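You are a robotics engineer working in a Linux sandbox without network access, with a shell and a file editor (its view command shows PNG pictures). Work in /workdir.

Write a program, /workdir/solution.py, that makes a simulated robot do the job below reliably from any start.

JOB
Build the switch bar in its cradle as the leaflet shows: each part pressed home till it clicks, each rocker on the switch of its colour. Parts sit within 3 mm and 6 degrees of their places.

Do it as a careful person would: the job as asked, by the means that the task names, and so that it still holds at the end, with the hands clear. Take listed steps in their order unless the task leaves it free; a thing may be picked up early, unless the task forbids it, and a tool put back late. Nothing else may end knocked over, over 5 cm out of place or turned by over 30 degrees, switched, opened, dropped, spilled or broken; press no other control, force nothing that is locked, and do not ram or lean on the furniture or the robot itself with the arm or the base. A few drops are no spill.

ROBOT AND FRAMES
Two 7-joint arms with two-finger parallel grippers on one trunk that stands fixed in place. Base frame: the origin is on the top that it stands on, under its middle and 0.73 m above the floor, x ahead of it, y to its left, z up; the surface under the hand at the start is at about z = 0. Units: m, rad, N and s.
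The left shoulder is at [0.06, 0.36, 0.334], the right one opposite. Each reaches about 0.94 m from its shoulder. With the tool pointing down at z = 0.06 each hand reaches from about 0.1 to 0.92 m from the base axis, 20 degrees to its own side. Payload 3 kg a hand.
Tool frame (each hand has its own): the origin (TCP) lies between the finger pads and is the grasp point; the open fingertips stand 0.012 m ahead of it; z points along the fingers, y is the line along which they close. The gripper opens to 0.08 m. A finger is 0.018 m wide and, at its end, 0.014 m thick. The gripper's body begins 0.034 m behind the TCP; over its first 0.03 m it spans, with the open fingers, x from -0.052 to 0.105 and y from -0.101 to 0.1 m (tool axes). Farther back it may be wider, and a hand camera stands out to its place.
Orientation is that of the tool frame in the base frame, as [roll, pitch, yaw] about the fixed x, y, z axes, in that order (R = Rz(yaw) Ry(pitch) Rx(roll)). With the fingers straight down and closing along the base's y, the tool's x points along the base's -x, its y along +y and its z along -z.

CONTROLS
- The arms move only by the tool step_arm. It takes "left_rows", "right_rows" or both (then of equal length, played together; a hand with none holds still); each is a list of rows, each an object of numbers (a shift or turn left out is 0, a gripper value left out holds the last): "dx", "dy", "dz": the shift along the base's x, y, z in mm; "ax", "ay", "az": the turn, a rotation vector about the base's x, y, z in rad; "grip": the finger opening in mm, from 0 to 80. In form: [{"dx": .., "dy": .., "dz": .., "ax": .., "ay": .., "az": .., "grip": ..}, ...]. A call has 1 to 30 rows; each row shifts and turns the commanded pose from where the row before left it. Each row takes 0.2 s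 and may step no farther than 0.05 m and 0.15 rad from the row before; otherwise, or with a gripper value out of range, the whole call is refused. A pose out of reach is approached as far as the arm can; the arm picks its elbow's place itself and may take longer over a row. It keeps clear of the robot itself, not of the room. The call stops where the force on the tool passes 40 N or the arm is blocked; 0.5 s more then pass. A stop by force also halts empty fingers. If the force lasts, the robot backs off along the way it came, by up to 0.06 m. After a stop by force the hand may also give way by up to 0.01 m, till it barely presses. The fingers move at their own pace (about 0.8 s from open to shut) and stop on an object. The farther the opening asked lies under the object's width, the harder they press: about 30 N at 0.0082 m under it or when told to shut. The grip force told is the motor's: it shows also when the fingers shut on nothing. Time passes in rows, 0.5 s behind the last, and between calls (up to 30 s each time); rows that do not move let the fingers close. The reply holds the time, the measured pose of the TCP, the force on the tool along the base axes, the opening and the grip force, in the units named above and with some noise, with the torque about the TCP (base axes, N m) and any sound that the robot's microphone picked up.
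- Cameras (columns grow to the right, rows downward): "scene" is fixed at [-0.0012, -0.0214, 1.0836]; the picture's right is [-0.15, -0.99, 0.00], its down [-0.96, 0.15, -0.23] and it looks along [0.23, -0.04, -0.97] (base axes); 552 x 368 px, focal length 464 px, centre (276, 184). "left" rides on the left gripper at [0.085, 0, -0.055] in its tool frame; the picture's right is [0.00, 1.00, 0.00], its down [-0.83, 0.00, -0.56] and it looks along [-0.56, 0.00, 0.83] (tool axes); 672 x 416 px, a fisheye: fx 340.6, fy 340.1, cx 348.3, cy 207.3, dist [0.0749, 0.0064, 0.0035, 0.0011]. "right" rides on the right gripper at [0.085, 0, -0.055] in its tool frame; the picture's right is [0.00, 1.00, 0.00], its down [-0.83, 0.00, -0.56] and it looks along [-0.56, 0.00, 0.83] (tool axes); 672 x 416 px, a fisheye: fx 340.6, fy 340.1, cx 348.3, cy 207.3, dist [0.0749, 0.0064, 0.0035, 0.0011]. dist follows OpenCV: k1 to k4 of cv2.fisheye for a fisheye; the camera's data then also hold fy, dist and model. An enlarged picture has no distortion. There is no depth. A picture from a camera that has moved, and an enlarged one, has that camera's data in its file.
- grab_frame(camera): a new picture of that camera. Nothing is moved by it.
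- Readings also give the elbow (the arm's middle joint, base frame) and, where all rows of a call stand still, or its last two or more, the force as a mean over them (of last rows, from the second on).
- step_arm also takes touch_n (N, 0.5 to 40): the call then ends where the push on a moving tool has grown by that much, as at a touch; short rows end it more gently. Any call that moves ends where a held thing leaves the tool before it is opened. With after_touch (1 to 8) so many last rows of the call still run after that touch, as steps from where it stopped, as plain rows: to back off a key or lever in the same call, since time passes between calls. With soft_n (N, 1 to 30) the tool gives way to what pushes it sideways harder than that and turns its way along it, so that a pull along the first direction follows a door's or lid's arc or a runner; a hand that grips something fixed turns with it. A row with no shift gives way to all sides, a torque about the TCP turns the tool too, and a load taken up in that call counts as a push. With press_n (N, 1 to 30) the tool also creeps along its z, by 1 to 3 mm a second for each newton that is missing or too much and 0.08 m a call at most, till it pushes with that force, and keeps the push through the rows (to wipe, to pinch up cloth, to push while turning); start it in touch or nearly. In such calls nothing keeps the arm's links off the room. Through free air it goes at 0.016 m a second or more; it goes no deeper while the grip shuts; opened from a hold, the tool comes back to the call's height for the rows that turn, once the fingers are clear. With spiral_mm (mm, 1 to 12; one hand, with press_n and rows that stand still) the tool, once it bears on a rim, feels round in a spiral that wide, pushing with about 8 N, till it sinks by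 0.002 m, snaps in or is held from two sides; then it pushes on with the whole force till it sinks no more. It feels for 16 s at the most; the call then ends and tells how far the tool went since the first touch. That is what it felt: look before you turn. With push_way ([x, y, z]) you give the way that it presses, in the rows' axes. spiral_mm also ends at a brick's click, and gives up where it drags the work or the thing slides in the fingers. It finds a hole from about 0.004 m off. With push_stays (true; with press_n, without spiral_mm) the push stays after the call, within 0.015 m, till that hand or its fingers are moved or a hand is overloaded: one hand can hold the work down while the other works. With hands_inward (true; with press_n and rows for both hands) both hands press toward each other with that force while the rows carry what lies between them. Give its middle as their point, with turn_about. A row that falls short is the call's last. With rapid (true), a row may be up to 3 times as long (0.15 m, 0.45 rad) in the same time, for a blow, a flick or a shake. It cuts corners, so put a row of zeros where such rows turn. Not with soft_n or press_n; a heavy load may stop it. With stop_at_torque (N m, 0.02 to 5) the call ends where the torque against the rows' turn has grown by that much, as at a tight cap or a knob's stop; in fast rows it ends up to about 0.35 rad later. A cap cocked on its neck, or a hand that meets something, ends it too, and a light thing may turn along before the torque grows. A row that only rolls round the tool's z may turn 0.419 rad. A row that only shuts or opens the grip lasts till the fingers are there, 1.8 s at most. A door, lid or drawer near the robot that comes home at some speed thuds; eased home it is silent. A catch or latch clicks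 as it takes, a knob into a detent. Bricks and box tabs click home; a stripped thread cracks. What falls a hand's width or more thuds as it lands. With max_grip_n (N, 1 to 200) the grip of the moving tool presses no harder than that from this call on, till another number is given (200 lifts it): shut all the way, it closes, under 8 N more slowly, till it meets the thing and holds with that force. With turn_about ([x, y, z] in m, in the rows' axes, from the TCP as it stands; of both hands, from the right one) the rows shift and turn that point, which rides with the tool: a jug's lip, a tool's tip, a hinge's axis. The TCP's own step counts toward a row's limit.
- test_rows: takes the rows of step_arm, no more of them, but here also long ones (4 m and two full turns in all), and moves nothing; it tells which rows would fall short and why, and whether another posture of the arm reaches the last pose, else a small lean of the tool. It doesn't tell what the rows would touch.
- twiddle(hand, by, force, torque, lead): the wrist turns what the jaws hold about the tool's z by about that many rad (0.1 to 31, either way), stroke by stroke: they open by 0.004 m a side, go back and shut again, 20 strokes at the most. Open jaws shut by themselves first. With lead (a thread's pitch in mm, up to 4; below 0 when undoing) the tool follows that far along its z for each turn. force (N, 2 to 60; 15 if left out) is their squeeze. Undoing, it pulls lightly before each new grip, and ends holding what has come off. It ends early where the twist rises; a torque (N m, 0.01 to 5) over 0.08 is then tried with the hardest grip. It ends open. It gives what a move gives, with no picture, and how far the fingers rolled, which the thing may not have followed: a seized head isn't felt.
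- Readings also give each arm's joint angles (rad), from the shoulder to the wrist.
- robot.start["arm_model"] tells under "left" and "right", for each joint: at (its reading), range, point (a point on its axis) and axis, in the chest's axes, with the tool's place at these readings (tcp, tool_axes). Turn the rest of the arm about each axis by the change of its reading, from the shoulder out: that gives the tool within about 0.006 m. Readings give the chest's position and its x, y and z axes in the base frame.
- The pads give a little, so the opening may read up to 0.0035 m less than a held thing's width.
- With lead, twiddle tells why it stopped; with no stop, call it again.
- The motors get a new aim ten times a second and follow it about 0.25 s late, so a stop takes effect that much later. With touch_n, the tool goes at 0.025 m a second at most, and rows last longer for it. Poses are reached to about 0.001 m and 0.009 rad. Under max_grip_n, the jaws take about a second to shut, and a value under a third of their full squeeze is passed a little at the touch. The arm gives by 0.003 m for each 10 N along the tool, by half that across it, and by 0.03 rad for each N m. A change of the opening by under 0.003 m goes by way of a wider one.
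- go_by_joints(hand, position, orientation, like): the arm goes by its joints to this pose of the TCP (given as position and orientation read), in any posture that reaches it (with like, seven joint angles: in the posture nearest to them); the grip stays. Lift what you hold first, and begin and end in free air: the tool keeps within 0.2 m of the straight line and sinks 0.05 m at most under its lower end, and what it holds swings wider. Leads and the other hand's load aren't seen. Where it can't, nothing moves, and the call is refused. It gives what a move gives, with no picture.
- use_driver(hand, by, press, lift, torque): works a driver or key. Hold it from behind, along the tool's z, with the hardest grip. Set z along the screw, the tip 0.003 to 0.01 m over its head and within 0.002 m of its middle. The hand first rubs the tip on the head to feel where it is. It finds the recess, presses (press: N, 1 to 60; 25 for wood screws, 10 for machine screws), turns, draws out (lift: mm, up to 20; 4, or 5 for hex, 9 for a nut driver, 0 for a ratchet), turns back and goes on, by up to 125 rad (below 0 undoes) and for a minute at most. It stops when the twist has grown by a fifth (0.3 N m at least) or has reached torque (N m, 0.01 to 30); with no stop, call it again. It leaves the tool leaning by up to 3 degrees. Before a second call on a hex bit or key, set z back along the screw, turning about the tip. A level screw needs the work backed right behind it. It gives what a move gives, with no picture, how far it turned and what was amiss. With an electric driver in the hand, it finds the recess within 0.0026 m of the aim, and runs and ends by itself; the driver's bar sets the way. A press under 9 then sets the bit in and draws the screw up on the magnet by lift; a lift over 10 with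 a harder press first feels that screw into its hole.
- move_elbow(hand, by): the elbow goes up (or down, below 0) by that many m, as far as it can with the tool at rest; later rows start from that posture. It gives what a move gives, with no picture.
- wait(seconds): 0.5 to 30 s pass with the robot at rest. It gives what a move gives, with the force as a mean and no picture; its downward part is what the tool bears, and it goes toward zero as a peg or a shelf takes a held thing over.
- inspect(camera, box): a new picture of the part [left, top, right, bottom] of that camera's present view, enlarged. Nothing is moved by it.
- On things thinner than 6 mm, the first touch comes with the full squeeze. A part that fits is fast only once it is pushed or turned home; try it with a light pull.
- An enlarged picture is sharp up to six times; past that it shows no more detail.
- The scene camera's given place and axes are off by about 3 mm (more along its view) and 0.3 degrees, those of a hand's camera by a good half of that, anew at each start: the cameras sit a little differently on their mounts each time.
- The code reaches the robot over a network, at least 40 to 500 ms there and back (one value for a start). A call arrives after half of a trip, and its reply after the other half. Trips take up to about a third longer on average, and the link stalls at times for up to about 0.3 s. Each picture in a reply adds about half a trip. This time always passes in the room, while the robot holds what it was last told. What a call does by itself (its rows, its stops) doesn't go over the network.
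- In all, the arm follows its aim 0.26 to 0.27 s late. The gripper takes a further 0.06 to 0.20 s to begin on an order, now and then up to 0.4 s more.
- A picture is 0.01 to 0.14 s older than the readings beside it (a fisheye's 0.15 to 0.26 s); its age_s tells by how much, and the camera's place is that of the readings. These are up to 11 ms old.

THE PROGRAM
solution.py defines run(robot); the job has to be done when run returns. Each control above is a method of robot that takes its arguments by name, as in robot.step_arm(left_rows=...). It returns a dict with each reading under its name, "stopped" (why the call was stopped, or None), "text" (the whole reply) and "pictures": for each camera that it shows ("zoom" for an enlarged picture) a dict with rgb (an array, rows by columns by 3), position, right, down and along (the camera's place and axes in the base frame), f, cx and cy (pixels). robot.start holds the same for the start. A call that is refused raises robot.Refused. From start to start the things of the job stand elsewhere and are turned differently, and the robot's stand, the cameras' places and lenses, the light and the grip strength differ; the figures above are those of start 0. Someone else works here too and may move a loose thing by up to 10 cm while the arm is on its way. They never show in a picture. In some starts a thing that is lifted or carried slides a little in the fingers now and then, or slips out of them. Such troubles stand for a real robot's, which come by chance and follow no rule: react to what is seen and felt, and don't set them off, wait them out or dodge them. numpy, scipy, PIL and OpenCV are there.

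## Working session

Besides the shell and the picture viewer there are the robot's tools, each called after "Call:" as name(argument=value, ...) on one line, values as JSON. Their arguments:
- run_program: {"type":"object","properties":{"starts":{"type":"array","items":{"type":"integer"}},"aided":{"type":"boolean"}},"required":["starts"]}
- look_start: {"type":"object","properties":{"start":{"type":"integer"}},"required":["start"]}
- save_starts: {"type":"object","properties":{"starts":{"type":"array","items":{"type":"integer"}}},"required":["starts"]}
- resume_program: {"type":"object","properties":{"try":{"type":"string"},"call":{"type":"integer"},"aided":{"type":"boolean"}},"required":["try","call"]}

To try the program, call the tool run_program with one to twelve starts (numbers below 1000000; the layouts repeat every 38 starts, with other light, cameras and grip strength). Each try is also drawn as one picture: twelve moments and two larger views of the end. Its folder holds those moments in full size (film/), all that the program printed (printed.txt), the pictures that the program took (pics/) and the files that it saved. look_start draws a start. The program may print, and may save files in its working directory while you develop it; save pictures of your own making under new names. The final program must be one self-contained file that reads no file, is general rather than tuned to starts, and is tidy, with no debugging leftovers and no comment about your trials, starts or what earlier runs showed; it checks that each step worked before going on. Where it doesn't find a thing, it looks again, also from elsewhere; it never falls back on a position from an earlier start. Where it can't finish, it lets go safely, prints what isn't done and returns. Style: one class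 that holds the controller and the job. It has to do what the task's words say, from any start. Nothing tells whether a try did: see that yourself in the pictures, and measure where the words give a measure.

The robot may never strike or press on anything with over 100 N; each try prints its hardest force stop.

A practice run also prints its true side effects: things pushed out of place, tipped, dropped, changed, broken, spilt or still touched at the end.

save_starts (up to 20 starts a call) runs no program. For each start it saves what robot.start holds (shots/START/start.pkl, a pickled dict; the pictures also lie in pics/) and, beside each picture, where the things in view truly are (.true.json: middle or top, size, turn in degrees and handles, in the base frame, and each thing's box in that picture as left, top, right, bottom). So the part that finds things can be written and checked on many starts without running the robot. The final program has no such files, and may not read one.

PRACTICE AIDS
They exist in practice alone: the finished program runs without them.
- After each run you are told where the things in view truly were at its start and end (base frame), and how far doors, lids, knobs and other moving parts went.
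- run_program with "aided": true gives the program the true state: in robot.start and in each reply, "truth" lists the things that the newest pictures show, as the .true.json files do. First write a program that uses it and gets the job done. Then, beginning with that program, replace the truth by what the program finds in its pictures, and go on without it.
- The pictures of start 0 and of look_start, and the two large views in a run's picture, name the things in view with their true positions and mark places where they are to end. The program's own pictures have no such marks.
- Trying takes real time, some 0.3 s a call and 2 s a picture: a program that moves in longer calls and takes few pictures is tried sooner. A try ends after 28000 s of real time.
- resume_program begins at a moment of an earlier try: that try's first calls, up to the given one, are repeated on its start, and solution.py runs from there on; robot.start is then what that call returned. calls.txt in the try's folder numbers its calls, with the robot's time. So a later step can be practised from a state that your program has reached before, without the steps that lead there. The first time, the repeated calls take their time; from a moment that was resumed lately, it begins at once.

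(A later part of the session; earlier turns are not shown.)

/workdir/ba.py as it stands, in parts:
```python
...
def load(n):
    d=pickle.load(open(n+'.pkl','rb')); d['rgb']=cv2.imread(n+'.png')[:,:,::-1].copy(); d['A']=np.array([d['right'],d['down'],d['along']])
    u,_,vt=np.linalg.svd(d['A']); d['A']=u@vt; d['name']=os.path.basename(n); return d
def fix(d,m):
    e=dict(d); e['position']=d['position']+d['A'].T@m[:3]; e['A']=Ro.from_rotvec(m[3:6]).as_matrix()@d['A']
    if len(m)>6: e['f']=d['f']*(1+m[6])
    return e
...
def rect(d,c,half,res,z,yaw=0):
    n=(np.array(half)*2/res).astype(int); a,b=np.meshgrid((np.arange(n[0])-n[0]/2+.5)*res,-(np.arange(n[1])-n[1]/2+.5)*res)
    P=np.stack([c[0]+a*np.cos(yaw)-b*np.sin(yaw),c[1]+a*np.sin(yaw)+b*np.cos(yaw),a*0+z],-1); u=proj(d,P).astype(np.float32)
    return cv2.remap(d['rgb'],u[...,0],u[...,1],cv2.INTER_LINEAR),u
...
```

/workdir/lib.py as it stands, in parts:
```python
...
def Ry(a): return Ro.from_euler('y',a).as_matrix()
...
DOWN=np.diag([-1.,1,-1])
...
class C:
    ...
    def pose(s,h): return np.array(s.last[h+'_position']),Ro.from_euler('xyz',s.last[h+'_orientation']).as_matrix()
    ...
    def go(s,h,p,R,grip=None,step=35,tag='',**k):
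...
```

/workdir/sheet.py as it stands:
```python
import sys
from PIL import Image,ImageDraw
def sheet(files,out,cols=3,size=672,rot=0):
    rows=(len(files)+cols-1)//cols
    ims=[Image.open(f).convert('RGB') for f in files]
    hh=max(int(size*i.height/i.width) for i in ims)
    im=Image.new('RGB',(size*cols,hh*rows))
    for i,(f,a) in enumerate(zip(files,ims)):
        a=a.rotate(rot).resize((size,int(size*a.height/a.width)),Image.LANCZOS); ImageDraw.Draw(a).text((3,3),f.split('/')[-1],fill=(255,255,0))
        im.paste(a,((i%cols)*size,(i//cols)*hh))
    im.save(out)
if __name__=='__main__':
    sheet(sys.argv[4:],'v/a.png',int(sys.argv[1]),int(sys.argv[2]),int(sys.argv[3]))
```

Call:
run_program(starts=[0], aided=true)

```text
start 0: the program ran to its end; ended at 94 s after 65 calls; force stops 0; side effects: none; picture: runs/008_start0/film.png
truly, at the start (base frame, m): grey back box middle [0.393, 0.032, 0.013], turned -80.0 degrees; red terminal strip middle [0.37, -0.211, 0.008], turned -70.0 degrees; blue terminal strip middle [0.191, -0.174, 0.008], turned 65.0 degrees; black grid middle [0.487, 0.084, 0.015], turned -90.0 degrees; black pilot module middle [0.224, -0.02, 0.014], turned 85.0 degrees; red switch module middle [0.254, 0.177, 0.013], turned 136.0 degrees; blue switch module middle [0.182, -0.078, 0.013], turned 119.0 degrees; grey dimmer module middle [0.214, 0.031, 0.014], turned 85.0 degrees; white outlet module middle [0.282, 0.128, 0.011], turned -100.0 degrees; white outlet module middle [0.369, 0.183, 0.011], turned -178.0 degrees; white face plate middle [0.488, -0.136, 0.015], turned -90.0 degrees; orange lens middle [0.438, -0.274, 0.007], turned 105.0 degrees; red rocker middle [0.189, -0.254, 0.006], turned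 51.0 degrees; blue rocker middle [0.4, -0.293, 0.006], turned 4.0 degrees; cream dimmer knob middle [0.246, -0.413, 0.008], turned 60.0 degrees; switch bar leaflet middle [0.636, -0.06, 0.133], turned -90.0 degrees
truly, at the end (base frame, m): grey back box middle [0.393, 0.032, 0.013], turned -80.0 degrees; red terminal strip middle [0.37, -0.211, 0.008], turned -70.0 degrees; blue terminal strip middle [0.191, -0.174, 0.008], turned 65.0 degrees; black grid middle [0.487, 0.084, 0.015], turned -90.0 degrees; black pilot module middle [0.224, -0.02, 0.014], turned 85.0 degrees; red switch module middle [0.254, 0.177, 0.013], turned 136.0 degrees; blue switch module middle [0.182, -0.078, 0.013], turned 119.0 degrees; grey dimmer module middle [0.214, 0.031, 0.014], turned 85.0 degrees; white outlet module middle [0.282, 0.128, 0.011], turned -100.0 degrees; white outlet module middle [0.369, 0.183, 0.011], turned -178.0 degrees; white face plate middle [0.488, -0.136, 0.015], turned -90.0 degrees; orange lens middle [0.438, -0.274, 0.007], turned 105.0 degrees; red rocker middle [0.189, -0.254, 0.006], turned 51.0 degrees; blue rocker middle [0.4, -0.293, 0.006], turned 4.0 degrees; frame rest middle [0.488, -0.026, 0.005], turned -90.0 degrees; yellow bulb middle [0.435, 0.56, 0.041], turned -90.0 degrees
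9, -0.319, 0.173, -0.428]
x.3 66.8 [0.3 0.  0. ] err [ 0.8 -0.5 -2.5] [ 2.  -1.6 -2.4] [0.63, 0.272, 0.202, 2.709, -0.319, 0.173, -0.428]
x.3 67.9 [0.3 0.  0. ] err [ 0.5 -0.5 -2.5] [ 2.  -1.6 -2.4] [0.63, 0.272, 0.202, 2.709, -0.319, 0.173, -0.428]
x.3 69.0 [0.3 0.  0. ] err [ 0.2 -0.5 -2.5] [ 2.  -1.6 -2.4] [0.63, 0.272, 0.202, 2.709, -0.319, 0.173, -0.428]
x.3 70.1 [0.3 0.  0. ] err [ 1.  -0.5 -2.7] [ 2.  -1.6 -2.4] [0.627, 0.272, 0.202, 2.707, -0.319, 0.175, -0.429]
x.3 71.2 [0.3 0.  0. ] err [ 0.7 -0.5 -2.6] [ 2.  -1.6 -2.4] [0.628, 0.272, 0.202, 2.707, -0.319, 0.173, -0.429]
x.3 72.3 [0.3 0.  0. ] err [ 0.4 -0.5 -2.6] [ 2.  -1.6 -2.4] [0.628, 0.272, 0.202, 2.707, -0.319, 0.173, -0.429]
x.3 73.5 [0.3 0.  0. ] err [ 0.1 -0.5 -2.6] [ 2.  -1.6 -2.4] [0.628, 0.272, 0.202, 2.707, -0.319, 0.173, -0.429]
y.3 74.5 [0.  0.3 0. ] err [ 0.5  0.1 -2.6] [ 2.  -1.6 -2.4] [0.628, 0.274, 0.202, 2.704, -0.319, 0.175, -0.428]
y.3 75.7 [0.  0.3 0. ] err [ 0.6 -0.2 -2.6] [ 2.  -1.6 -2.4] [0.628, 0.274, 0.202, 2.704, -0.319, 0.175, -0.428]
y.3 76.8 [0.  0.3 0. ] err [ 0.6 -0.5 -2.6] [ 2.  -1.6 -2.4] [0.628, 0.274, 0.202, 2.704, -0.319, 0.175, -0.428]
y.3 77.9 [0.  0.3 0. ] err [ 1.3 -1.  -2.5] [ 2.  -1.6 -2.4] [0.627, 0.276, 0.204, 2.702, -0.318, 0.176, -0.431]
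y.3 79.0 [0.  0.3 0. ] err [ 1.3 -1.2 -2.5] [ 2.  -1.6 -2.4] [0.627, 0.274, 0.202, 2.702, -0.319, 0.176, -0.431]
y.3 80.1 [0.  0.3 0. ] err [ 0.5 -0.4 -2.8] [ 2.  -1.6 -2.4] [0.63, 0.276, 0.204, 2.702, -0.319, 0.176, -0.428]
y.3 81.2 [0.  0.3 0. ] err [ 0.5 -0.7 -2.7] [ 2.  -1.6 -2.4] [0.63, 0.276, 0.204, 2.702, -0.319, 0.176, -0.428]
y.3 82.3 [0.  0.3 0. ] err [ 0.5 -0.1 -2.7] [ 2.  -1.6 -2.4] [0.632, 0.278, 0.204, 2.698, -0.318, 0.178, -0.426]
y.3 83.4 [0.  0.3 0. ] err [ 0.6 -0.5 -1.6] [ 2.  -1.6 -2.4] [0.628, 0.274, 0.208, 2.7, -0.316, 0.18, -0.428]
y.3 84.5 [0.  0.3 0. ] err [ 0.5 -0.8 -1.8] [ 2.  -1.6 -2.4] [0.628, 0.274, 0.208, 2.7, -0.316, 0.18, -0.428]
y.3 85.8 [0.  0.3 0. ] err [ 0.5 -1.1 -1.7] [ 2.  -1.6 -2.4] [0.628, 0.274, 0.208, 2.7, -0.316, 0.18, -0.428]
y.3 87.0 [0.  0.3 0. ] err [ 0.5 -0.1 -2. ] [ 2.  -1.6 -2.4] [0.63, 0.276, 0.208, 2.697, -0.316, 0.182, -0.428]
up 88.1 [-3.6 -3.6 22. ] err [ 1.5  0.8 -1.5] [ 2.  -1.6 -2.4] [0.567, 0.188, 0.29, 2.73, -0.232, 0.236, -0.489]
still 91.0 [0. 0. 0.] err [ 1.5  0.9 -1.5] [ 2.  -1.6 -2.4] [0.567, 0.188, 0.29, 2.728, -0.232, 0.236, -0.489]
touch 93.7 [  0.   0. -15.] err [-0.1  0.1 -1.6] [ 2.  -1.6 -2.4] [0.606, 0.241, 0.237, 2.719, -0.298, 0.192, -0.438]
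```

```bash
cd /workdir; cat $(ls -d runs/*/ | tail -1)printed.txt | cut -c1-170
```

```text
 2.5 left [0.3976, 0.4482, 0.3009] [3.142, 0.0, -3.142] F [-0.2, 0.5, -0.8] T [-0.01, 0.0, -0.01] w 0.0797 0.1 stop None []
 6.2 [-204.9  146.6 -134.2] err [ 0.2 -1.   0.2] [ 2.  -1.6 -1.4] [0.663, -0.169, 0.26, 2.747, 0.082, 0.557, -0.716]
far 7.5 [ 21.9 -36.8 -50. ] err [-0.   0.1 -0.5] [ 2.  -1.6 -2.4] [0.6, -0.035, 0.211, 2.798, 0.021, 0.377, -0.777]
  back 8.8 [-21.9  36.8 -50. ] err [-0.7  0.   0. ] [ 2.  -1.6 -2.4] [0.668, 0.175, 0.209, 2.738, -0.159, 0.234, -0.539]
     down 10.9 [  0.   0. -10.] err [ 0.3 -0.1 -0.9] [ 2.  -1.6 -2.4] [0.684, 0.215, 0.183, 2.728, -0.194, 0.202, -0.517]
far 12.7 [-77.4  50.1  60. ] err [-0.6  0.2 -0.3] [ 2.  -1.6 -2.4] [0.784, 0.003, 0.365, 2.745, -0.007, 0.391, -0.414]
  back 14.2 [ 77.4 -50.1 -50. ] err [-0.6  1.8  0.4] [ 2.  -1.6 -2.4] [0.656, 0.176, 0.222, 2.733, -0.162, 0.237, -0.536]
     down 16.3 [  0.   0. -10.] err [ 0.6  0.4 -0.2] [ 2.  -1.6 -2.4] [0.672, 0.215, 0.192, 2.728, -0.201, 0.206, -0.51]
far 17.8 [17.1 36.7 60. ] err [ 0.   0.7 -0.5] [ 2.  -1.6 -2.4] [0.635, 0.091, 0.286, 2.627, -0.063, 0.426, -0.588]
  back 19.1 [-17.1 -36.7 -50. ] err [-0.4  0.7 -2.1] [ 2.  -1.6 -2.4] [0.644, 0.185, 0.227, 2.735, -0.183, 0.229, -0.52]
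     down 21.2 [  0.   0. -10.] err [ 0.1 -0.1 -1.2] [ 2.  -1.6 -2.4] [0.66, 0.218, 0.202, 2.728, -0.216, 0.202, -0.497]
far 22.7 [69.6 50.5 60. ] err [-1.5 -0.8 -2.6] [ 2.  -1.6 -2.4] [0.581, 0.19, 0.267, 2.491, -0.11, 0.468, -0.627]
  back 24.2 [-69.6 -50.5 -50. ] err [-0.6  1.6 -1.8] [ 2.  -1.6 -2.4] [0.628, 0.185, 0.243, 2.731, -0.195, 0.23, -0.51]
     down 26.3 [  0.   0. -10.] err [ 0.5  0.4 -1.3] [ 2.  -1.6 -2.4] [0.644, 0.22, 0.215, 2.724, -0.23, 0.204, -0.489]
far 28.0 [ 57.2 -74.6  60. ] err [ 1.   0.2 -1.2] [ 2.  -1.6 -2.4] [0.419, -0.03, 0.255, 2.793, 0.023, 0.375, -0.915]
  back 29.7 [-57.2  74.6 -50. ] err [ 1.8  1.8 -1.9] [ 2.  -1.6 -4.4] [0.653, 0.187, 0.218, 2.726, -0.176, 0.234, -0.527]
     down 31.8 [  0.   0. -10.] err [ 0.5  0.1 -0.8] [ 2.  -1.6 -2.4] [0.667, 0.216, 0.195, 2.726, -0.208, 0.204, -0.504]
far 33.3 [-51.9  58.1  60. ] err [ 0.8 -1.4 -1.2] [ 2.  -1.6 -2.4] [0.733, 0.049, 0.354, 2.69, -0.045, 0.403, -0.438]
  back 34.9 [ 51.9 -58.1 -50. ] err [ 1.3 -1.6 -1. ] [ 2.  -1.6 -2.4] [0.635, 0.18, 0.23, 2.737, -0.178, 0.23, -0.532]
     down 37.0 [  0.   0. -10.] err [ 0.8 -0.2 -1.4] [ 2.  -1.6 -2.4] [0.658, 0.22, 0.201, 2.726, -0.218, 0.202, -0.499]
far 38.2 [-32.  -12.4  60. ] err [ 0.8  0.3 -1.2] [ 2.  -1.6 -2.4] [0.625, -0.072, 0.353, 2.845, 0.068, 0.361, -0.654]
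  back 39.5 [ 32.   12.4 -50. ] err [-0.2 -0.5 -1.7] [ 2.  -1.6 -2.4] [0.595, 0.185, 0.267, 2.735, -0.213, 0.232, -0.503]
     down 41.7 [  0.   0. -10.] err [ 0.5  0.  -1.7] [ 2.  -1.6 -2.4] [0.618, 0.223, 0.234, 2.724, -0.255, 0.204, -0.471]
far 43.2 [-60.1  27.3  60. ] err [ 0.1  0.4 -3.3] [ 2.  -1.6 -2.4] [0.654, -0.016, 0.431, 2.784, 0.016, 0.368, -0.496]
  back 44.7 [ 60.1 -27.3 -50. ] err [ 0.4  0.7 -2.8] [ 2.  -1.6 -2.4] [0.578, 0.192, 0.281, 2.73, -0.232, 0.23, -0.487]
     down 46.8 [  0.   0. -10.] err [ 0.2  0.3 -2.2] [ 2.  -1.6 -2.4] [0.6, 0.227, 0.248, 2.723, -0.274, 0.204, -0.457]
1mm 47.9 [ 0.  0. -1.] err [ 0.4  0.3 -2.2] [ 2.  -1.6 -2.4] [0.604, 0.23, 0.244, 2.721, -0.279, 0.202, -0.454]
1mm 49.0 [ 0.  0. -1.] err [ 0.6  0.2 -2.5] [ 2.  -1.6 -2.4] [0.606, 0.234, 0.239, 2.721, -0.283, 0.199, -0.45]
1mm 50.1 [ 0.  0. -1.] err [ 0.5  0.3 -2.5] [ 2.  -1.6 -2.4] [0.609, 0.237, 0.236, 2.719, -0.286, 0.195, -0.447]
1mm 51.2 [ 0.  0. -1.] err [ 0.6  0.1 -2.5] [ 2.  -1.6 -2.4] [0.613, 0.241, 0.232, 2.719, -0.29, 0.194, -0.443]
1mm 52.3 [ 0.  0. -1.] err [ 0.6  0.4 -2.6] [ 2.  -1.6 -2.4] [0.614, 0.244, 0.229, 2.717, -0.295, 0.19, -0.442]
1mm 53.5 [ 0.  0. -1.] err [ 0.5  0.2 -2.6] [ 2.  -1.6 -2.4] [0.618, 0.25, 0.225, 2.717, -0.298, 0.188, -0.438]
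1mm 54.6 [ 0.  0. -1.] err [ 0.5  0.4 -2.4] [ 2.  -1.6 -2.4] [0.62, 0.253, 0.222, 2.716, -0.302, 0.185, -0.435]
1mm 55.7 [ 0.  0. -1.] err [ 0.6  0.5 -2.4] [ 2.  -1.6 -2.4] [0.623, 0.257, 0.218, 2.714, -0.305, 0.183, -0.433]
1mm 56.8 [ 0.  0. -1.] err [ 0.3 -0.6 -2.3] [ 2.  -1.6 -2.4] [0.625, 0.258, 0.213, 2.716, -0.311, 0.178, -0.431]
1mm 57.9 [ 0.  0. -1.] err [ 0.3 -0.6 -1.3] [ 2.  -1.6 -2.4] [0.625, 0.258, 0.213, 2.716, -0.311, 0.178, -0.431]
1mm 59.0 [ 0.  0. -1.] err [ 1.1 -0.7 -2. ] [ 2.  -1.6 -2.4] [0.628, 0.264, 0.208, 2.714, -0.314, 0.175, -0.428]
1mm 60.1 [ 0.  0. -1.] err [ 1.  -0.7 -1.8] [ 2.  -1.6 -2.4] [0.632, 0.269, 0.204, 2.712, -0.318, 0.173, -0.426]
x.3 61.2 [0.3 0.  0. ] err [ 0.7 -0.7 -1.8] [ 2.  -1.6 -2.4] [0.632, 0.267, 0.204, 2.712, -0.318, 0.173, -0.426]
x.3 62.3 [0.3 0.  0. ] err [ 0.4 -0.7 -1.8] [ 2.  -1.6 -2.4] [0.632, 0.267, 0.204, 2.712, -0.318, 0.173, -0.426]
x.3 63.5 [0.3 0.  0. ] err [ 0.8 -0.2 -2.5] [ 2.  -1.6 -2.4] [0.632, 0.271, 0.202, 2.71, -0.319, 0.173, -0.424]
x.3 64.6 [0.3 0.  0. ] err [ 0.5 -0.3 -2.6] [ 2.  -1.6 -2.4] [0.632, 0.271, 0.202, 2.71, -0.319, 0.173, -0.424]
x.3 65.7 [0.3 0.  0. ] err [ 1.1 -0.5 -2.5] [ 2.  -1.6 -2.4] [0.63, 0.272, 0.202, 2.709, -0.319, 0.173, -0.428]
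x.3 66.8 [0.3 0.  0. ] err [ 0.8 -0.5 -2.5] [ 2.  -1.6 -2.4] [0.63, 0.272, 0.202, 2.709, -0.319, 0.173, -0.428]
x.3 67.9 [0.3 0.  0. ] err [ 0.5 -0.5 -2.5] [ 2.  -1.6 -2.4] [0.63, 0.272, 0.202, 2.709, -0.319, 0.173, -0.428]
x.3 69.0 [0.3 0.  0. ] err [ 0.2 -0.5 -2.5] [ 2.  -1.6 -2.4] [0.63, 0.272, 0.202, 2.709, -0.319, 0.173, -0.428]
x.3 70.1 [0.3 0.  0. ] err [ 1.  -0.5 -2.7] [ 2.  -1.6 -2.4] [0.627, 0.272, 0.202, 2.707, -0.319, 0.175, -0.429]
x.3 71.2 [0.3 0.  0. ] err [ 0.7 -0.5 -2.6] [ 2.  -1.6 -2.4] [0.628, 0.272, 0.202, 2.707, -0.319, 0.173, -0.429]
x.3 72.3 [0.3 0.  0. ] err [ 0.4 -0.5 -2.6] [ 2.  -1.6 -2.4] [0.628, 0.272, 0.202, 2.707, -0.319, 0.173, -0.429]
x.3 73.5 [0.3 0.  0. ] err [ 0.1 -0.5 -2.6] [ 2.  -1.6 -2.4] [0.628, 0.272, 0.202, 2.707, -0.319, 0.173, -0.429]
y.3 74.5 [0.  0.3 0. ] err [ 0.5  0.1 -2.6] [ 2.  -1.6 -2.4] [0.628, 0.274, 0.202, 2.704, -0.319, 0.175, -0.428]
y.3 75.7 [0.  0.3 0. ] err [ 0.6 -0.2 -2.6] [ 2.  -1.6 -2.4] [0.628, 0.274, 0.202, 2.704, -0.319, 0.175, -0.428]
y.3 76.8 [0.  0.3 0. ] err [ 0.6 -0.5 -2.6] [ 2.  -1.6 -2.4] [0.628, 0.274, 0.202, 2.704, -0.319, 0.175, -0.428]
y.3 77.9 [0.  0.3 0. ] err [ 1.3 -1.  -2.5] [ 2.  -1.6 -2.4] [0.627, 0.276, 0.204, 2.702, -0.318, 0.176, -0.431]
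y.3 79.0 [0.  0.3 0. ] err [ 1.3 -1.2 -2.5] [ 2.  -1.6 -2.4] [0.627, 0.274, 0.202, 2.702, -0.319, 0.176, -0.431]
y.3 80.1 [0.  0.3 0. ] err [ 0.5 -0.4 -2.8] [ 2.  -1.6 -2.4] [0.63, 0.276, 0.204, 2.702, -0.319, 0.176, -0.428]
y.3 81.2 [0.  0.3 0. ] err [ 0.5 -0.7 -2.7] [ 2.  -1.6 -2.4] [0.63, 0.276, 0.204, 2.702, -0.319, 0.176, -0.428]
y.3 82.3 [0.  0.3 0. ] err [ 0.5 -0.1 -2.7] [ 2.  -1.6 -2.4] [0.632, 0.278, 0.204, 2.698, -0.318, 0.178, -0.426]
y.3 83.4 [0.  0.3 0. ] err [ 0.6 -0.5 -1.6] [ 2.  -1.6 -2.4] [0.628, 0.274, 0.208, 2.7, -0.316, 0.18, -0.428]
y.3 84.5 [0.  0.3 0. ] err [ 0.5 -0.8 -1.8] [ 2.  -1.6 -2.4] [0.628, 0.274, 0.208, 2.7, -0.316, 0.18, -0.428]
y.3 85.8 [0.  0.3 0. ] err [ 0.5 -1.1 -1.7] [ 2.  -1.6 -2.4] [0.628, 0.274, 0.208, 2.7, -0.316, 0.18, -0.428]
y.3 87.0 [0.  0.3 0. ] err [ 0.5 -0.1 -2. ] [ 2.  -1.6 -2.4] [0.63, 0.276, 0.208, 2.697, -0.316, 0.182, -0.428]
up 88.1 [-3.6 -3.6 22. ] err [ 1.5  0.8 -1.5] [ 2.  -1.6 -2.4] [0.567, 0.188, 0.29, 2.73, -0.232, 0.236, -0.489]
still 91.0 [0. 0. 0.] err [ 1.5  0.9 -1.5] [ 2.  -1.6 -2.4] [0.567, 0.188, 0.29, 2.728, -0.232, 0.236, -0.489]
touch 93.7 [  0.   0. -15.] err [-0.1  0.1 -1.6] [ 2.  -1.6 -2.4] [0.606, 0.241, 0.237, 2.719, -0.298, 0.192, -0.438]
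```

```bash
cd /workdir; cat > meas.py <<'E'
from ba import *
NOM=np.array([[0,1,0],[-.8271,0,-.562],[-.562,0,.8271]])
M0=np.array([-0.41,0.23,3.07,0.93,2.2,3.15])/1000
def L(n,m=M0):
    d=load(n); p,R=d['tool']; d['position']=p+R@[.085,0,-.055]; d['A']=NOM@R.T; return fix(d,m)
def gridded(d,c,half,z,yaw,res,off=(0,0)):
    cc=np.array(c[:2])+np.array([[np.cos(yaw),-np.sin(yaw)],[np.sin(yaw),np.cos(yaw)]])@np.array(off)
    im,_=rect(d,cc,half,res,z,yaw); im=np.ascontiguousarray(np.clip((im/255.)**.6*255,0,255).astype(np.uint8)); H,W=im.shape[:2]
    for t in range(-130,131):
        x=int(round(W/2+(t/1000-off[0])/res-.5)); y=int(round(H/2-(t/1000-off[1])/res-.5))
        l=14 if t%5==0 else 6
        cv2.line(im,(x,0),(x,l),(255,255,0)); cv2.line(im,(0,y),(l,y),(255,255,0))
        if t%10==0:
            cv2.putText(im,str(t),(x-8,28),0,.4,(255,255,0)); cv2.putText(im,str(t),(16,y+4),0,.4,(255,255,0))
            im[:,x:x+1][::4]=(255,255,0) if 0<=x<W else 0
            if 0<=y<H: im[y,::4]=(255,255,0)
    return im
def save(ims,cols):
    rows=[np.hstack(ims[i:i+cols]) for i in range(0,len(ims),cols)]; cv2.imwrite('v/a.png',np.vstack(rows)[:,:,::-1])
E
python3 - <<'E'
import sys; sys.path.insert(0,'/workdir')
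from meas import *
D='runs/006_start0/'
yaw=np.arctan2(-7.45-71.29,399.8-385.44); c=np.array([385.44+399.8,71.29-7.45])/2000; print(c,np.degrees(yaw),np.hypot(-7.45-71.29,399.8-385.44))
ims=[gridded(L(D+'bxL2'),c,(.05,.035),.003,yaw,.0001,(-.045,0)),gridded(L(D+'bxL2'),c,(.05,.035),.026,yaw,.0001,(-.045,0)),
gridded(L(D+'gridL1'),(.487,.084),(.05,.035),.019,-np.pi/2,.0001,(-.045,0)),gridded(L(D+'plateL1'),(.488,-.136),(.05,.035),.019,-np.pi/2,.0001,(-.045,0))]
save(ims,2)
E
```

```text
[0.39262 0.03192] -79.66442026398697 80.03872312824588
```

View /workdir/v/a.png

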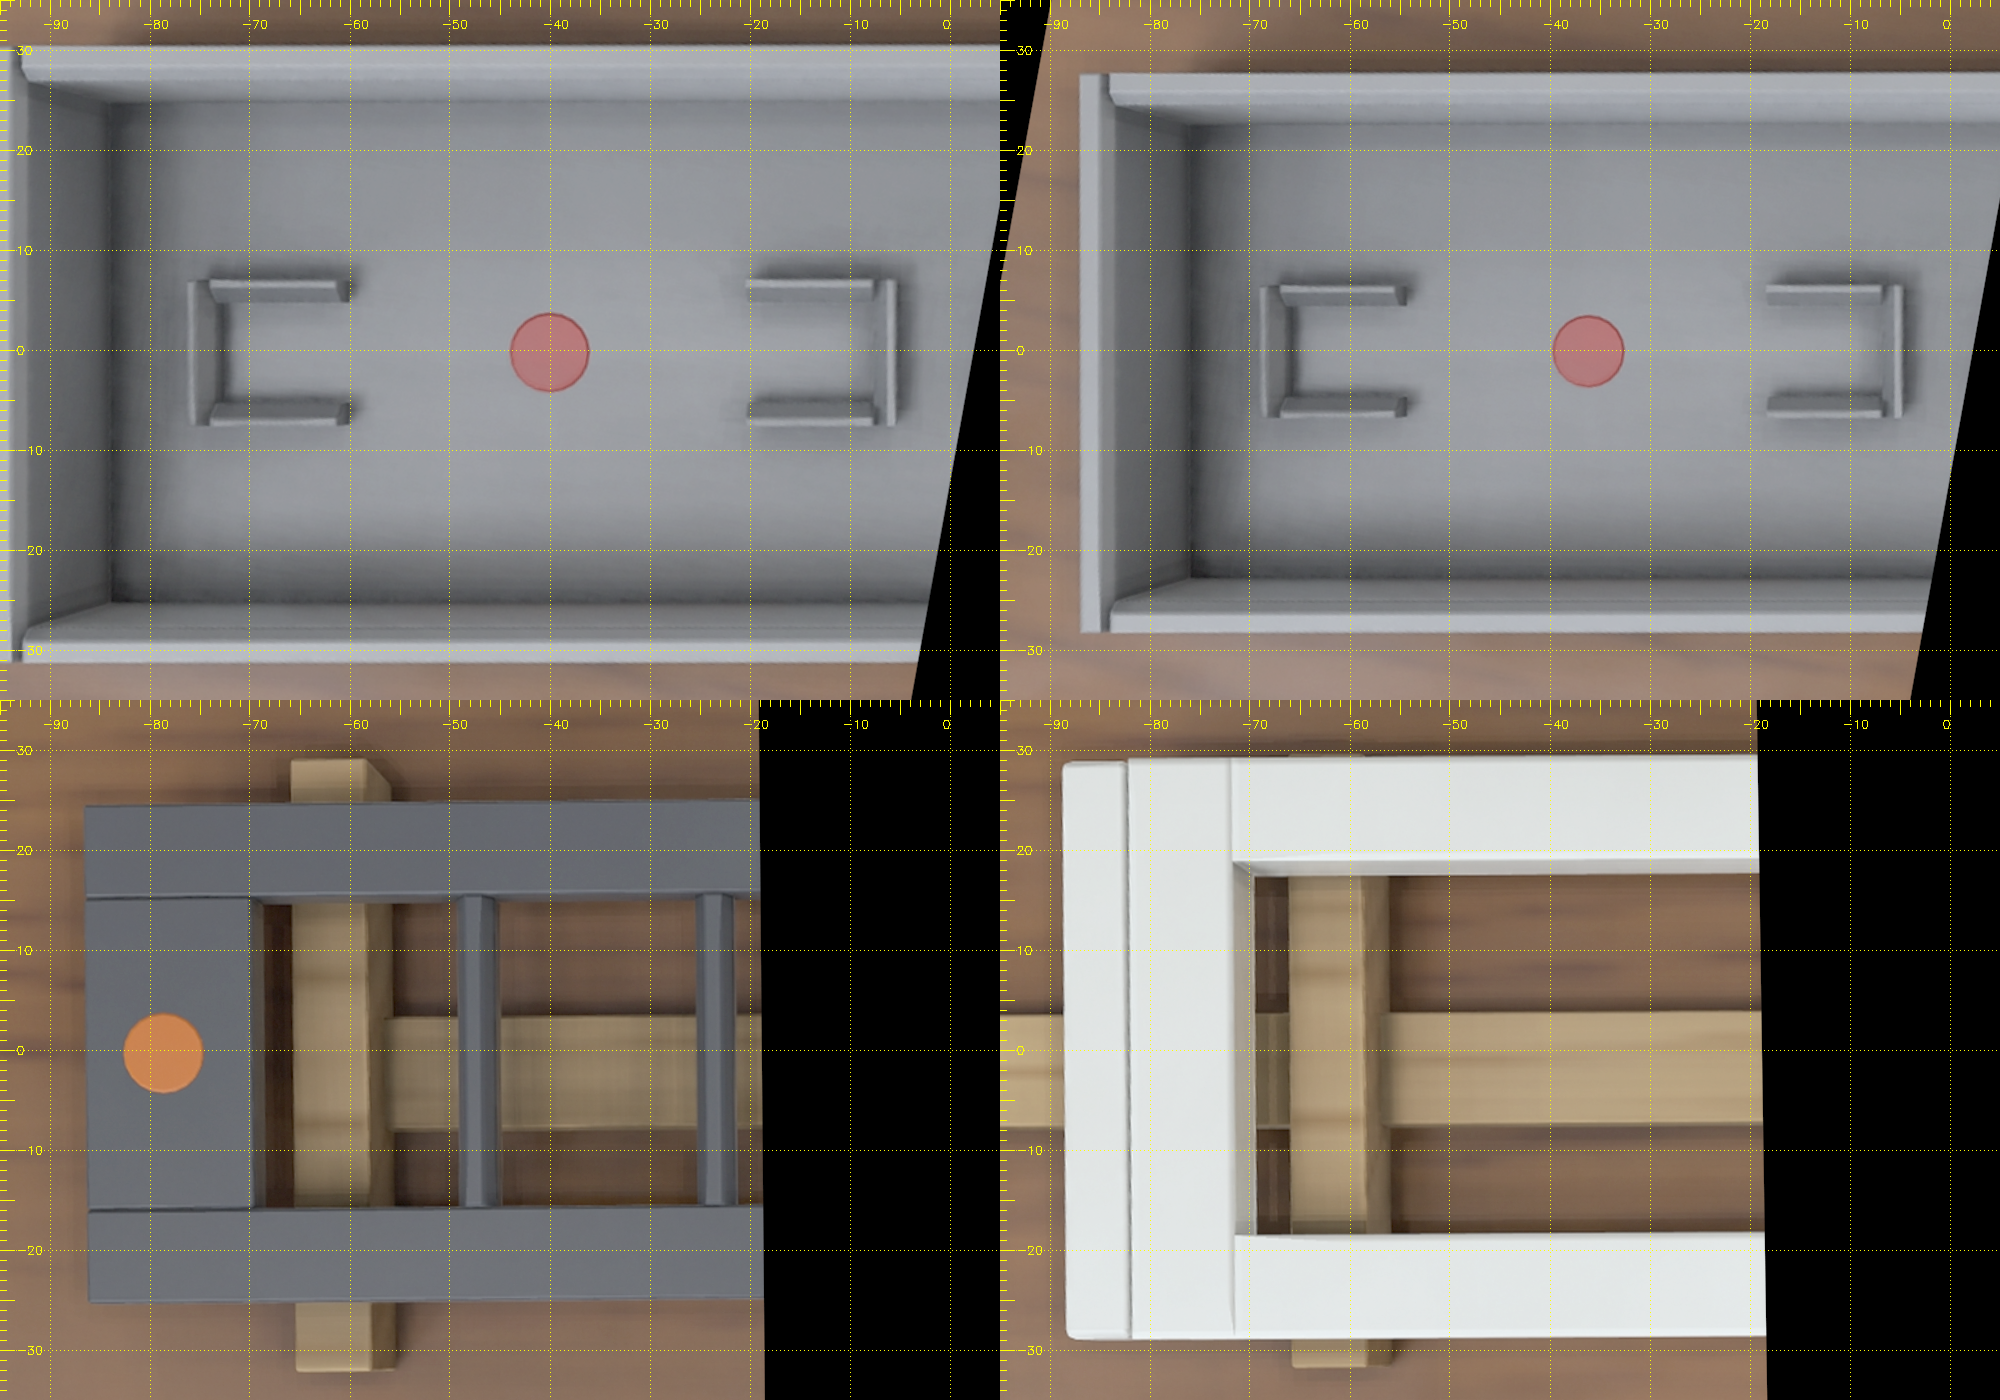

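```bash
cd /workdir; python3 - <<'E'
import sys; sys.path.insert(0,'/workdir')
from meas import *
D='runs/006_start0/'
d=L(D+'cr2')
c=(.2915,-.0545); yaw=-np.pi/2
ims=[gridded(L(D+'crL2'),c,(.04,.048),.006,yaw,.00012,(-.08,0)),gridded(L(D+'crR2'),c,(.04,.048),.006,yaw,.00012,(.08,0)),gridded(L(D+'crL0'),c,(.04,.048),.006,yaw,.00012,(-.08,0)),
gridded(L(D+'crL1'),c,(.04,.048),.018,yaw,.00012,(-.08,0)),gridded(L(D+'crL3'),c,(.04,.048),.018,yaw,.00012,(-.08,0)),gridded(L(D+'crL0'),c,(.04,.048),.018,yaw,.00012,(-.08,0))]
save(ims,3)
E
```

```text
(no output)
```

View /workdir/v/a.png

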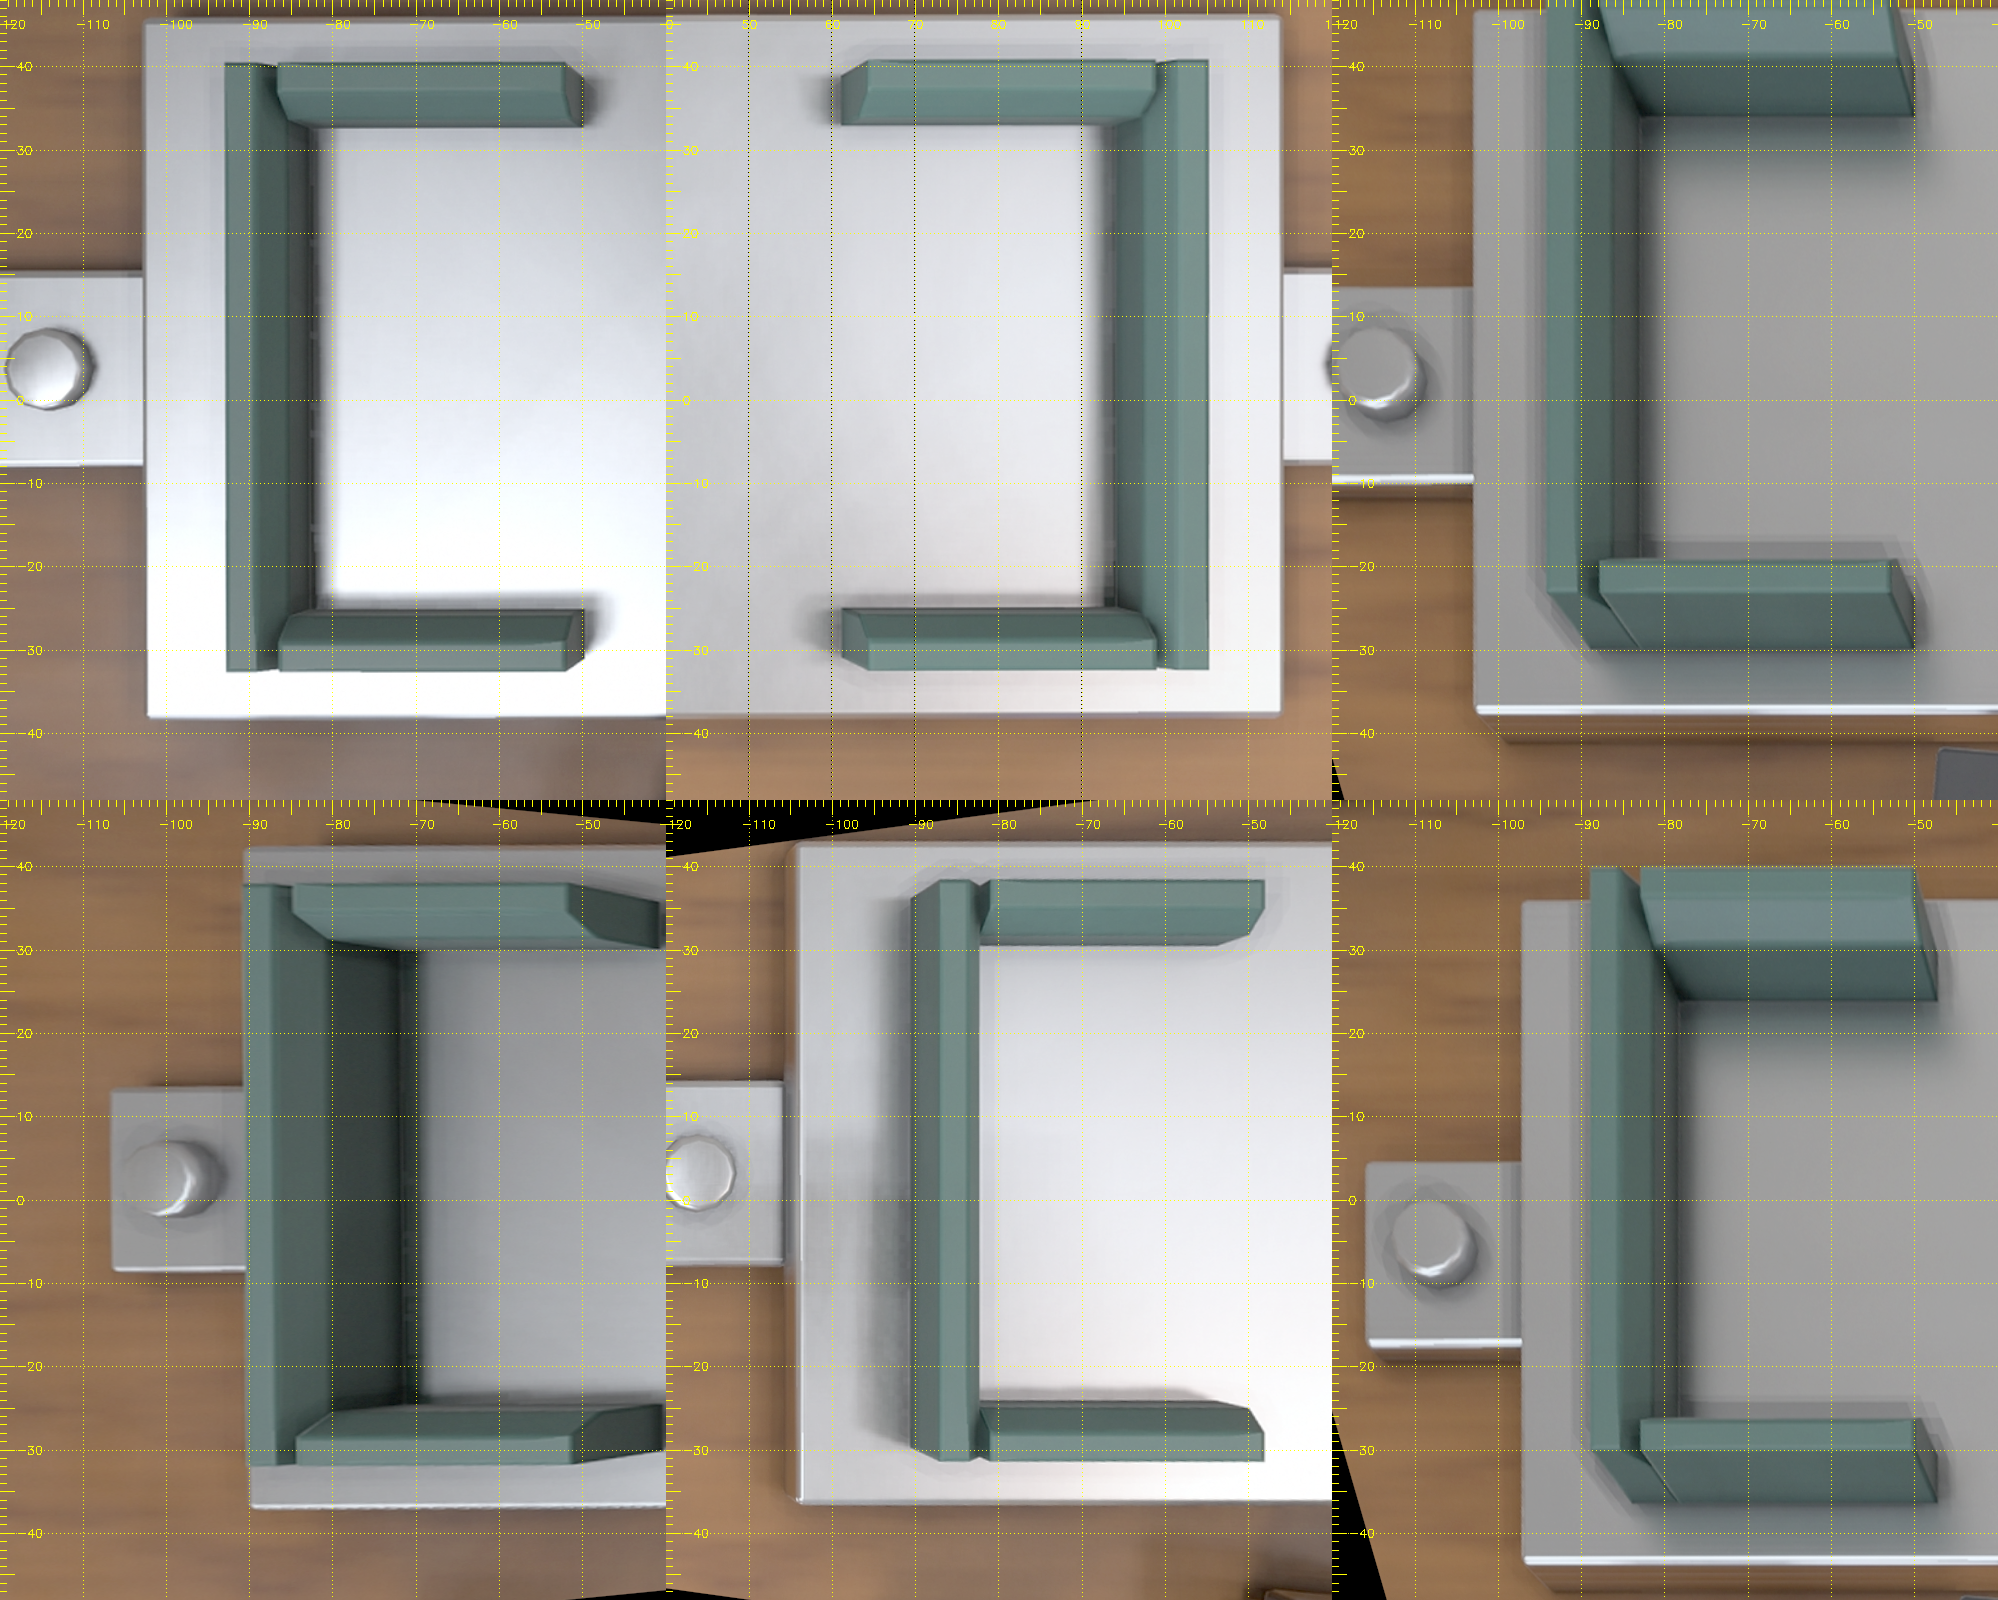

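```bash
cd /workdir; cat > solution.py <<'E'
import sys; sys.path.insert(0,'/workdir')
from lib import *
def run(robot):
    c=C(robot); c.brief=lambda h,tag='': print(tag,c.last['stopped'],[l for l in c.last['text'].split('\n') if 'reach' in l]) if ('reach' in c.last['text'] or c.last['stopped']) else None
    for h,y in (('left',.45),('right',-.45)):
        p,R=c.pose(h); c.go(h,[p[0]-.03,p[1],.36],R); c.go(h,[.4,y,.36],DOWN)
    j=0; allt={}
    for h,spots in (('right',[(.45,-.36),(.17,-.36),(.17,-.05),(.45,-.05)]),('left',[(.45,.24),(.17,.24)])):
        for x,y in spots:
            R=Ry(.5)@DOWN; P=np.array([x,y,0]); cam=np.array([x+.03,y,.42])
            c.go(h,cam-R@[.085,0,-.055],R,tag=f'{x},{y}')
            rep=robot.inspect(camera=h,box=[182,0,514,332]); z=rep['pictures']['zoom']
            cv2.imwrite(f's{j}.png',z['rgb'][:,:,::-1]); pickle.dump(dict({k:v for k,v in z.items() if k!='rgb'},tool=c.pose(h),truth=rep.get('truth')),open(f's{j}.pkl','wb')); j+=1
        c.go(h,[.4,-.45 if h=='right' else .45,.36],DOWN)
E
```

```text
(no output)
```

Call:
run_program(starts=[38,39], aided=true)

```text
start 38: the program ran to its end; ended at 30 s after 18 calls; force stops 0; side effects: none; picture: runs/009_start38/film.png
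truly, at the start (base frame, m): grey back box middle [0.393, 0.032, 0.013], turned -80.0 degrees; red terminal strip middle [0.371, -0.211, 0.008], turned -70.0 degrees; blue terminal strip middle [0.191, -0.174, 0.008], turned 65.0 degrees; black grid middle [0.487, 0.084, 0.015], turned -90.0 degrees; black pilot module middle [0.224, -0.02, 0.014], turned 85.0 degrees; red switch module middle [0.254, 0.178, 0.013], turned 136.0 degrees; blue switch module middle [0.182, -0.078, 0.013], turned 119.0 degrees; grey dimmer module middle [0.214, 0.031, 0.014], turned 85.0 degrees; white outlet module middle [0.282, 0.128, 0.011], turned -100.0 degrees; white outlet module middle [0.369, 0.184, 0.011], turned -178.0 degrees; white face plate middle [0.488, -0.136, 0.015], turned -90.0 degrees; orange lens middle [0.438, -0.274, 0.007], turned 105.0 degrees; red rocker middle [0.189, -0.254, 0.006], turned 51.0 degrees; blue rocker middle [0.4, -0.293, 0.006], turned 4.0 degrees; cream dimmer knob middle [0.247, -0.413, 0.008], turned 60.0 degrees; switch bar leaflet middle [0.636, -0.06, 0.133], turned -90.0 degrees
truly, at the end (base frame, m): grey back box middle [0.393, 0.032, 0.013], turned -80.0 degrees; red terminal strip middle [0.371, -0.211, 0.008], turned -70.0 degrees; blue terminal strip middle [0.191, -0.174, 0.008], turned 65.0 degrees; black grid middle [0.487, 0.084, 0.015], turned -90.0 degrees; black pilot module middle [0.224, -0.02, 0.014], turned 85.0 degrees; red switch module middle [0.254, 0.178, 0.013], turned 136.0 degrees; blue switch module middle [0.182, -0.078, 0.013], turned 119.0 degrees; grey dimmer module middle [0.214, 0.031, 0.014], turned 85.0 degrees; white outlet module middle [0.282, 0.128, 0.011], turned -100.0 degrees; white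 outlet module middle [0.369, 0.184, 0.011], turned -178.0 degrees; white face plate middle [0.488, -0.136, 0.015], turned -90.0 degrees; orange lens middle [0.438, -0.274, 0.007], turned 105.0 degrees; red rocker middle [0.189, -0.254, 0.006], turned 51.0 degrees; blue rocker middle [0.4, -0.293, 0.006], turned 4.0 degrees; cream dimmer knob middle [0.247, -0.413, 0.008], turned 60.0 degrees; yellow bulb middle [0.435, 0.56, 0.041], turned -90.0 degrees

start 39: the program ran to its end; ended at 32 s after 18 calls; force stops 0; side effects: none; picture: runs/009_start39/film.png
truly, at the start (base frame, m): grey back box middle [0.403, -0.006, 0.013], turned -93.0 degrees; red terminal strip middle [0.346, -0.298, 0.008], turned -111.0 degrees; blue terminal strip middle [0.174, -0.267, 0.008], turned 111.0 degrees; black grid middle [0.49, 0.1, 0.015], turned -90.0 degrees; black pilot module middle [0.294, 0.16, 0.014], turned -24.0 degrees; red switch module middle [0.354, 0.23, 0.013], turned 160.0 degrees; blue switch module middle [0.12, 0.195, 0.013], turned -86.0 degrees; grey dimmer module middle [0.203, 0.117, 0.014], turned 115.0 degrees; white outlet module middle [0.428, 0.202, 0.011], turned 88.0 degrees; white outlet module middle [0.377, 0.149, 0.011], turned 123.0 degrees; white face plate middle [0.49, -0.12, 0.015], turned -90.0 degrees; red rocker middle [0.367, -0.221, 0.006], turned 169.0 degrees; blue rocker middle [0.121, -0.02, 0.006], turned 90.0 degrees; cream dimmer knob middle [0.196, 0.061, 0.008], turned 82.0 degrees; switch bar leaflet middle [0.645, -0.023, 0.133], turned -91.0 degrees; test board leaflet middle [0.636, 0.57, 0.133], turned -90.0 degrees
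truly, at the end (base frame, m): grey back box middle [0.403, -0.006, 0.013], turned -93.0 degrees; red terminal strip middle [0.346, -0.298, 0.008], turned -111.0 degrees; blue terminal strip middle [0.174, -0.267, 0.008], turned 111.0 degrees; black grid middle [0.49, 0.1, 0.015], turned -90.0 degrees; black pilot module middle [0.294, 0.16, 0.014], turned -24.0 degrees; red switch module middle [0.354, 0.23, 0.013], turned 160.0 degrees; blue switch module middle [0.12, 0.195, 0.013], turned -86.0 degrees; grey dimmer module middle [0.203, 0.117, 0.014], turned 115.0 degrees; white outlet module middle [0.428, 0.202, 0.011], turned 88.0 degrees; white outlet module middle [0.377, 0.149, 0.011], turned 123.0 degrees; white face plate middle [0.49, -0.12, 0.015], turned -90.0 degrees; orange lens middle [0.195, -0.16, 0.007], turned -84.0 degrees; red rocker middle [0.367, -0.221, 0.006], turned 169.0 degrees; blue rocker middle [0.121, -0.02, 0.006], turned 90.0 degrees; cream dimmer knob middle [0.196, 0.061, 0.008], turned 82.0 degrees; blue fuse middle [0.42, 0.475, 0.014], turned -90.0 degrees
```

```bash
cd /workdir; D=$(ls -d runs/*start39 | tail -1); python3 sheet.py 3 560 180 $D/s{4,3,0,5,2,1}.png
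```

```text
(no output)
```

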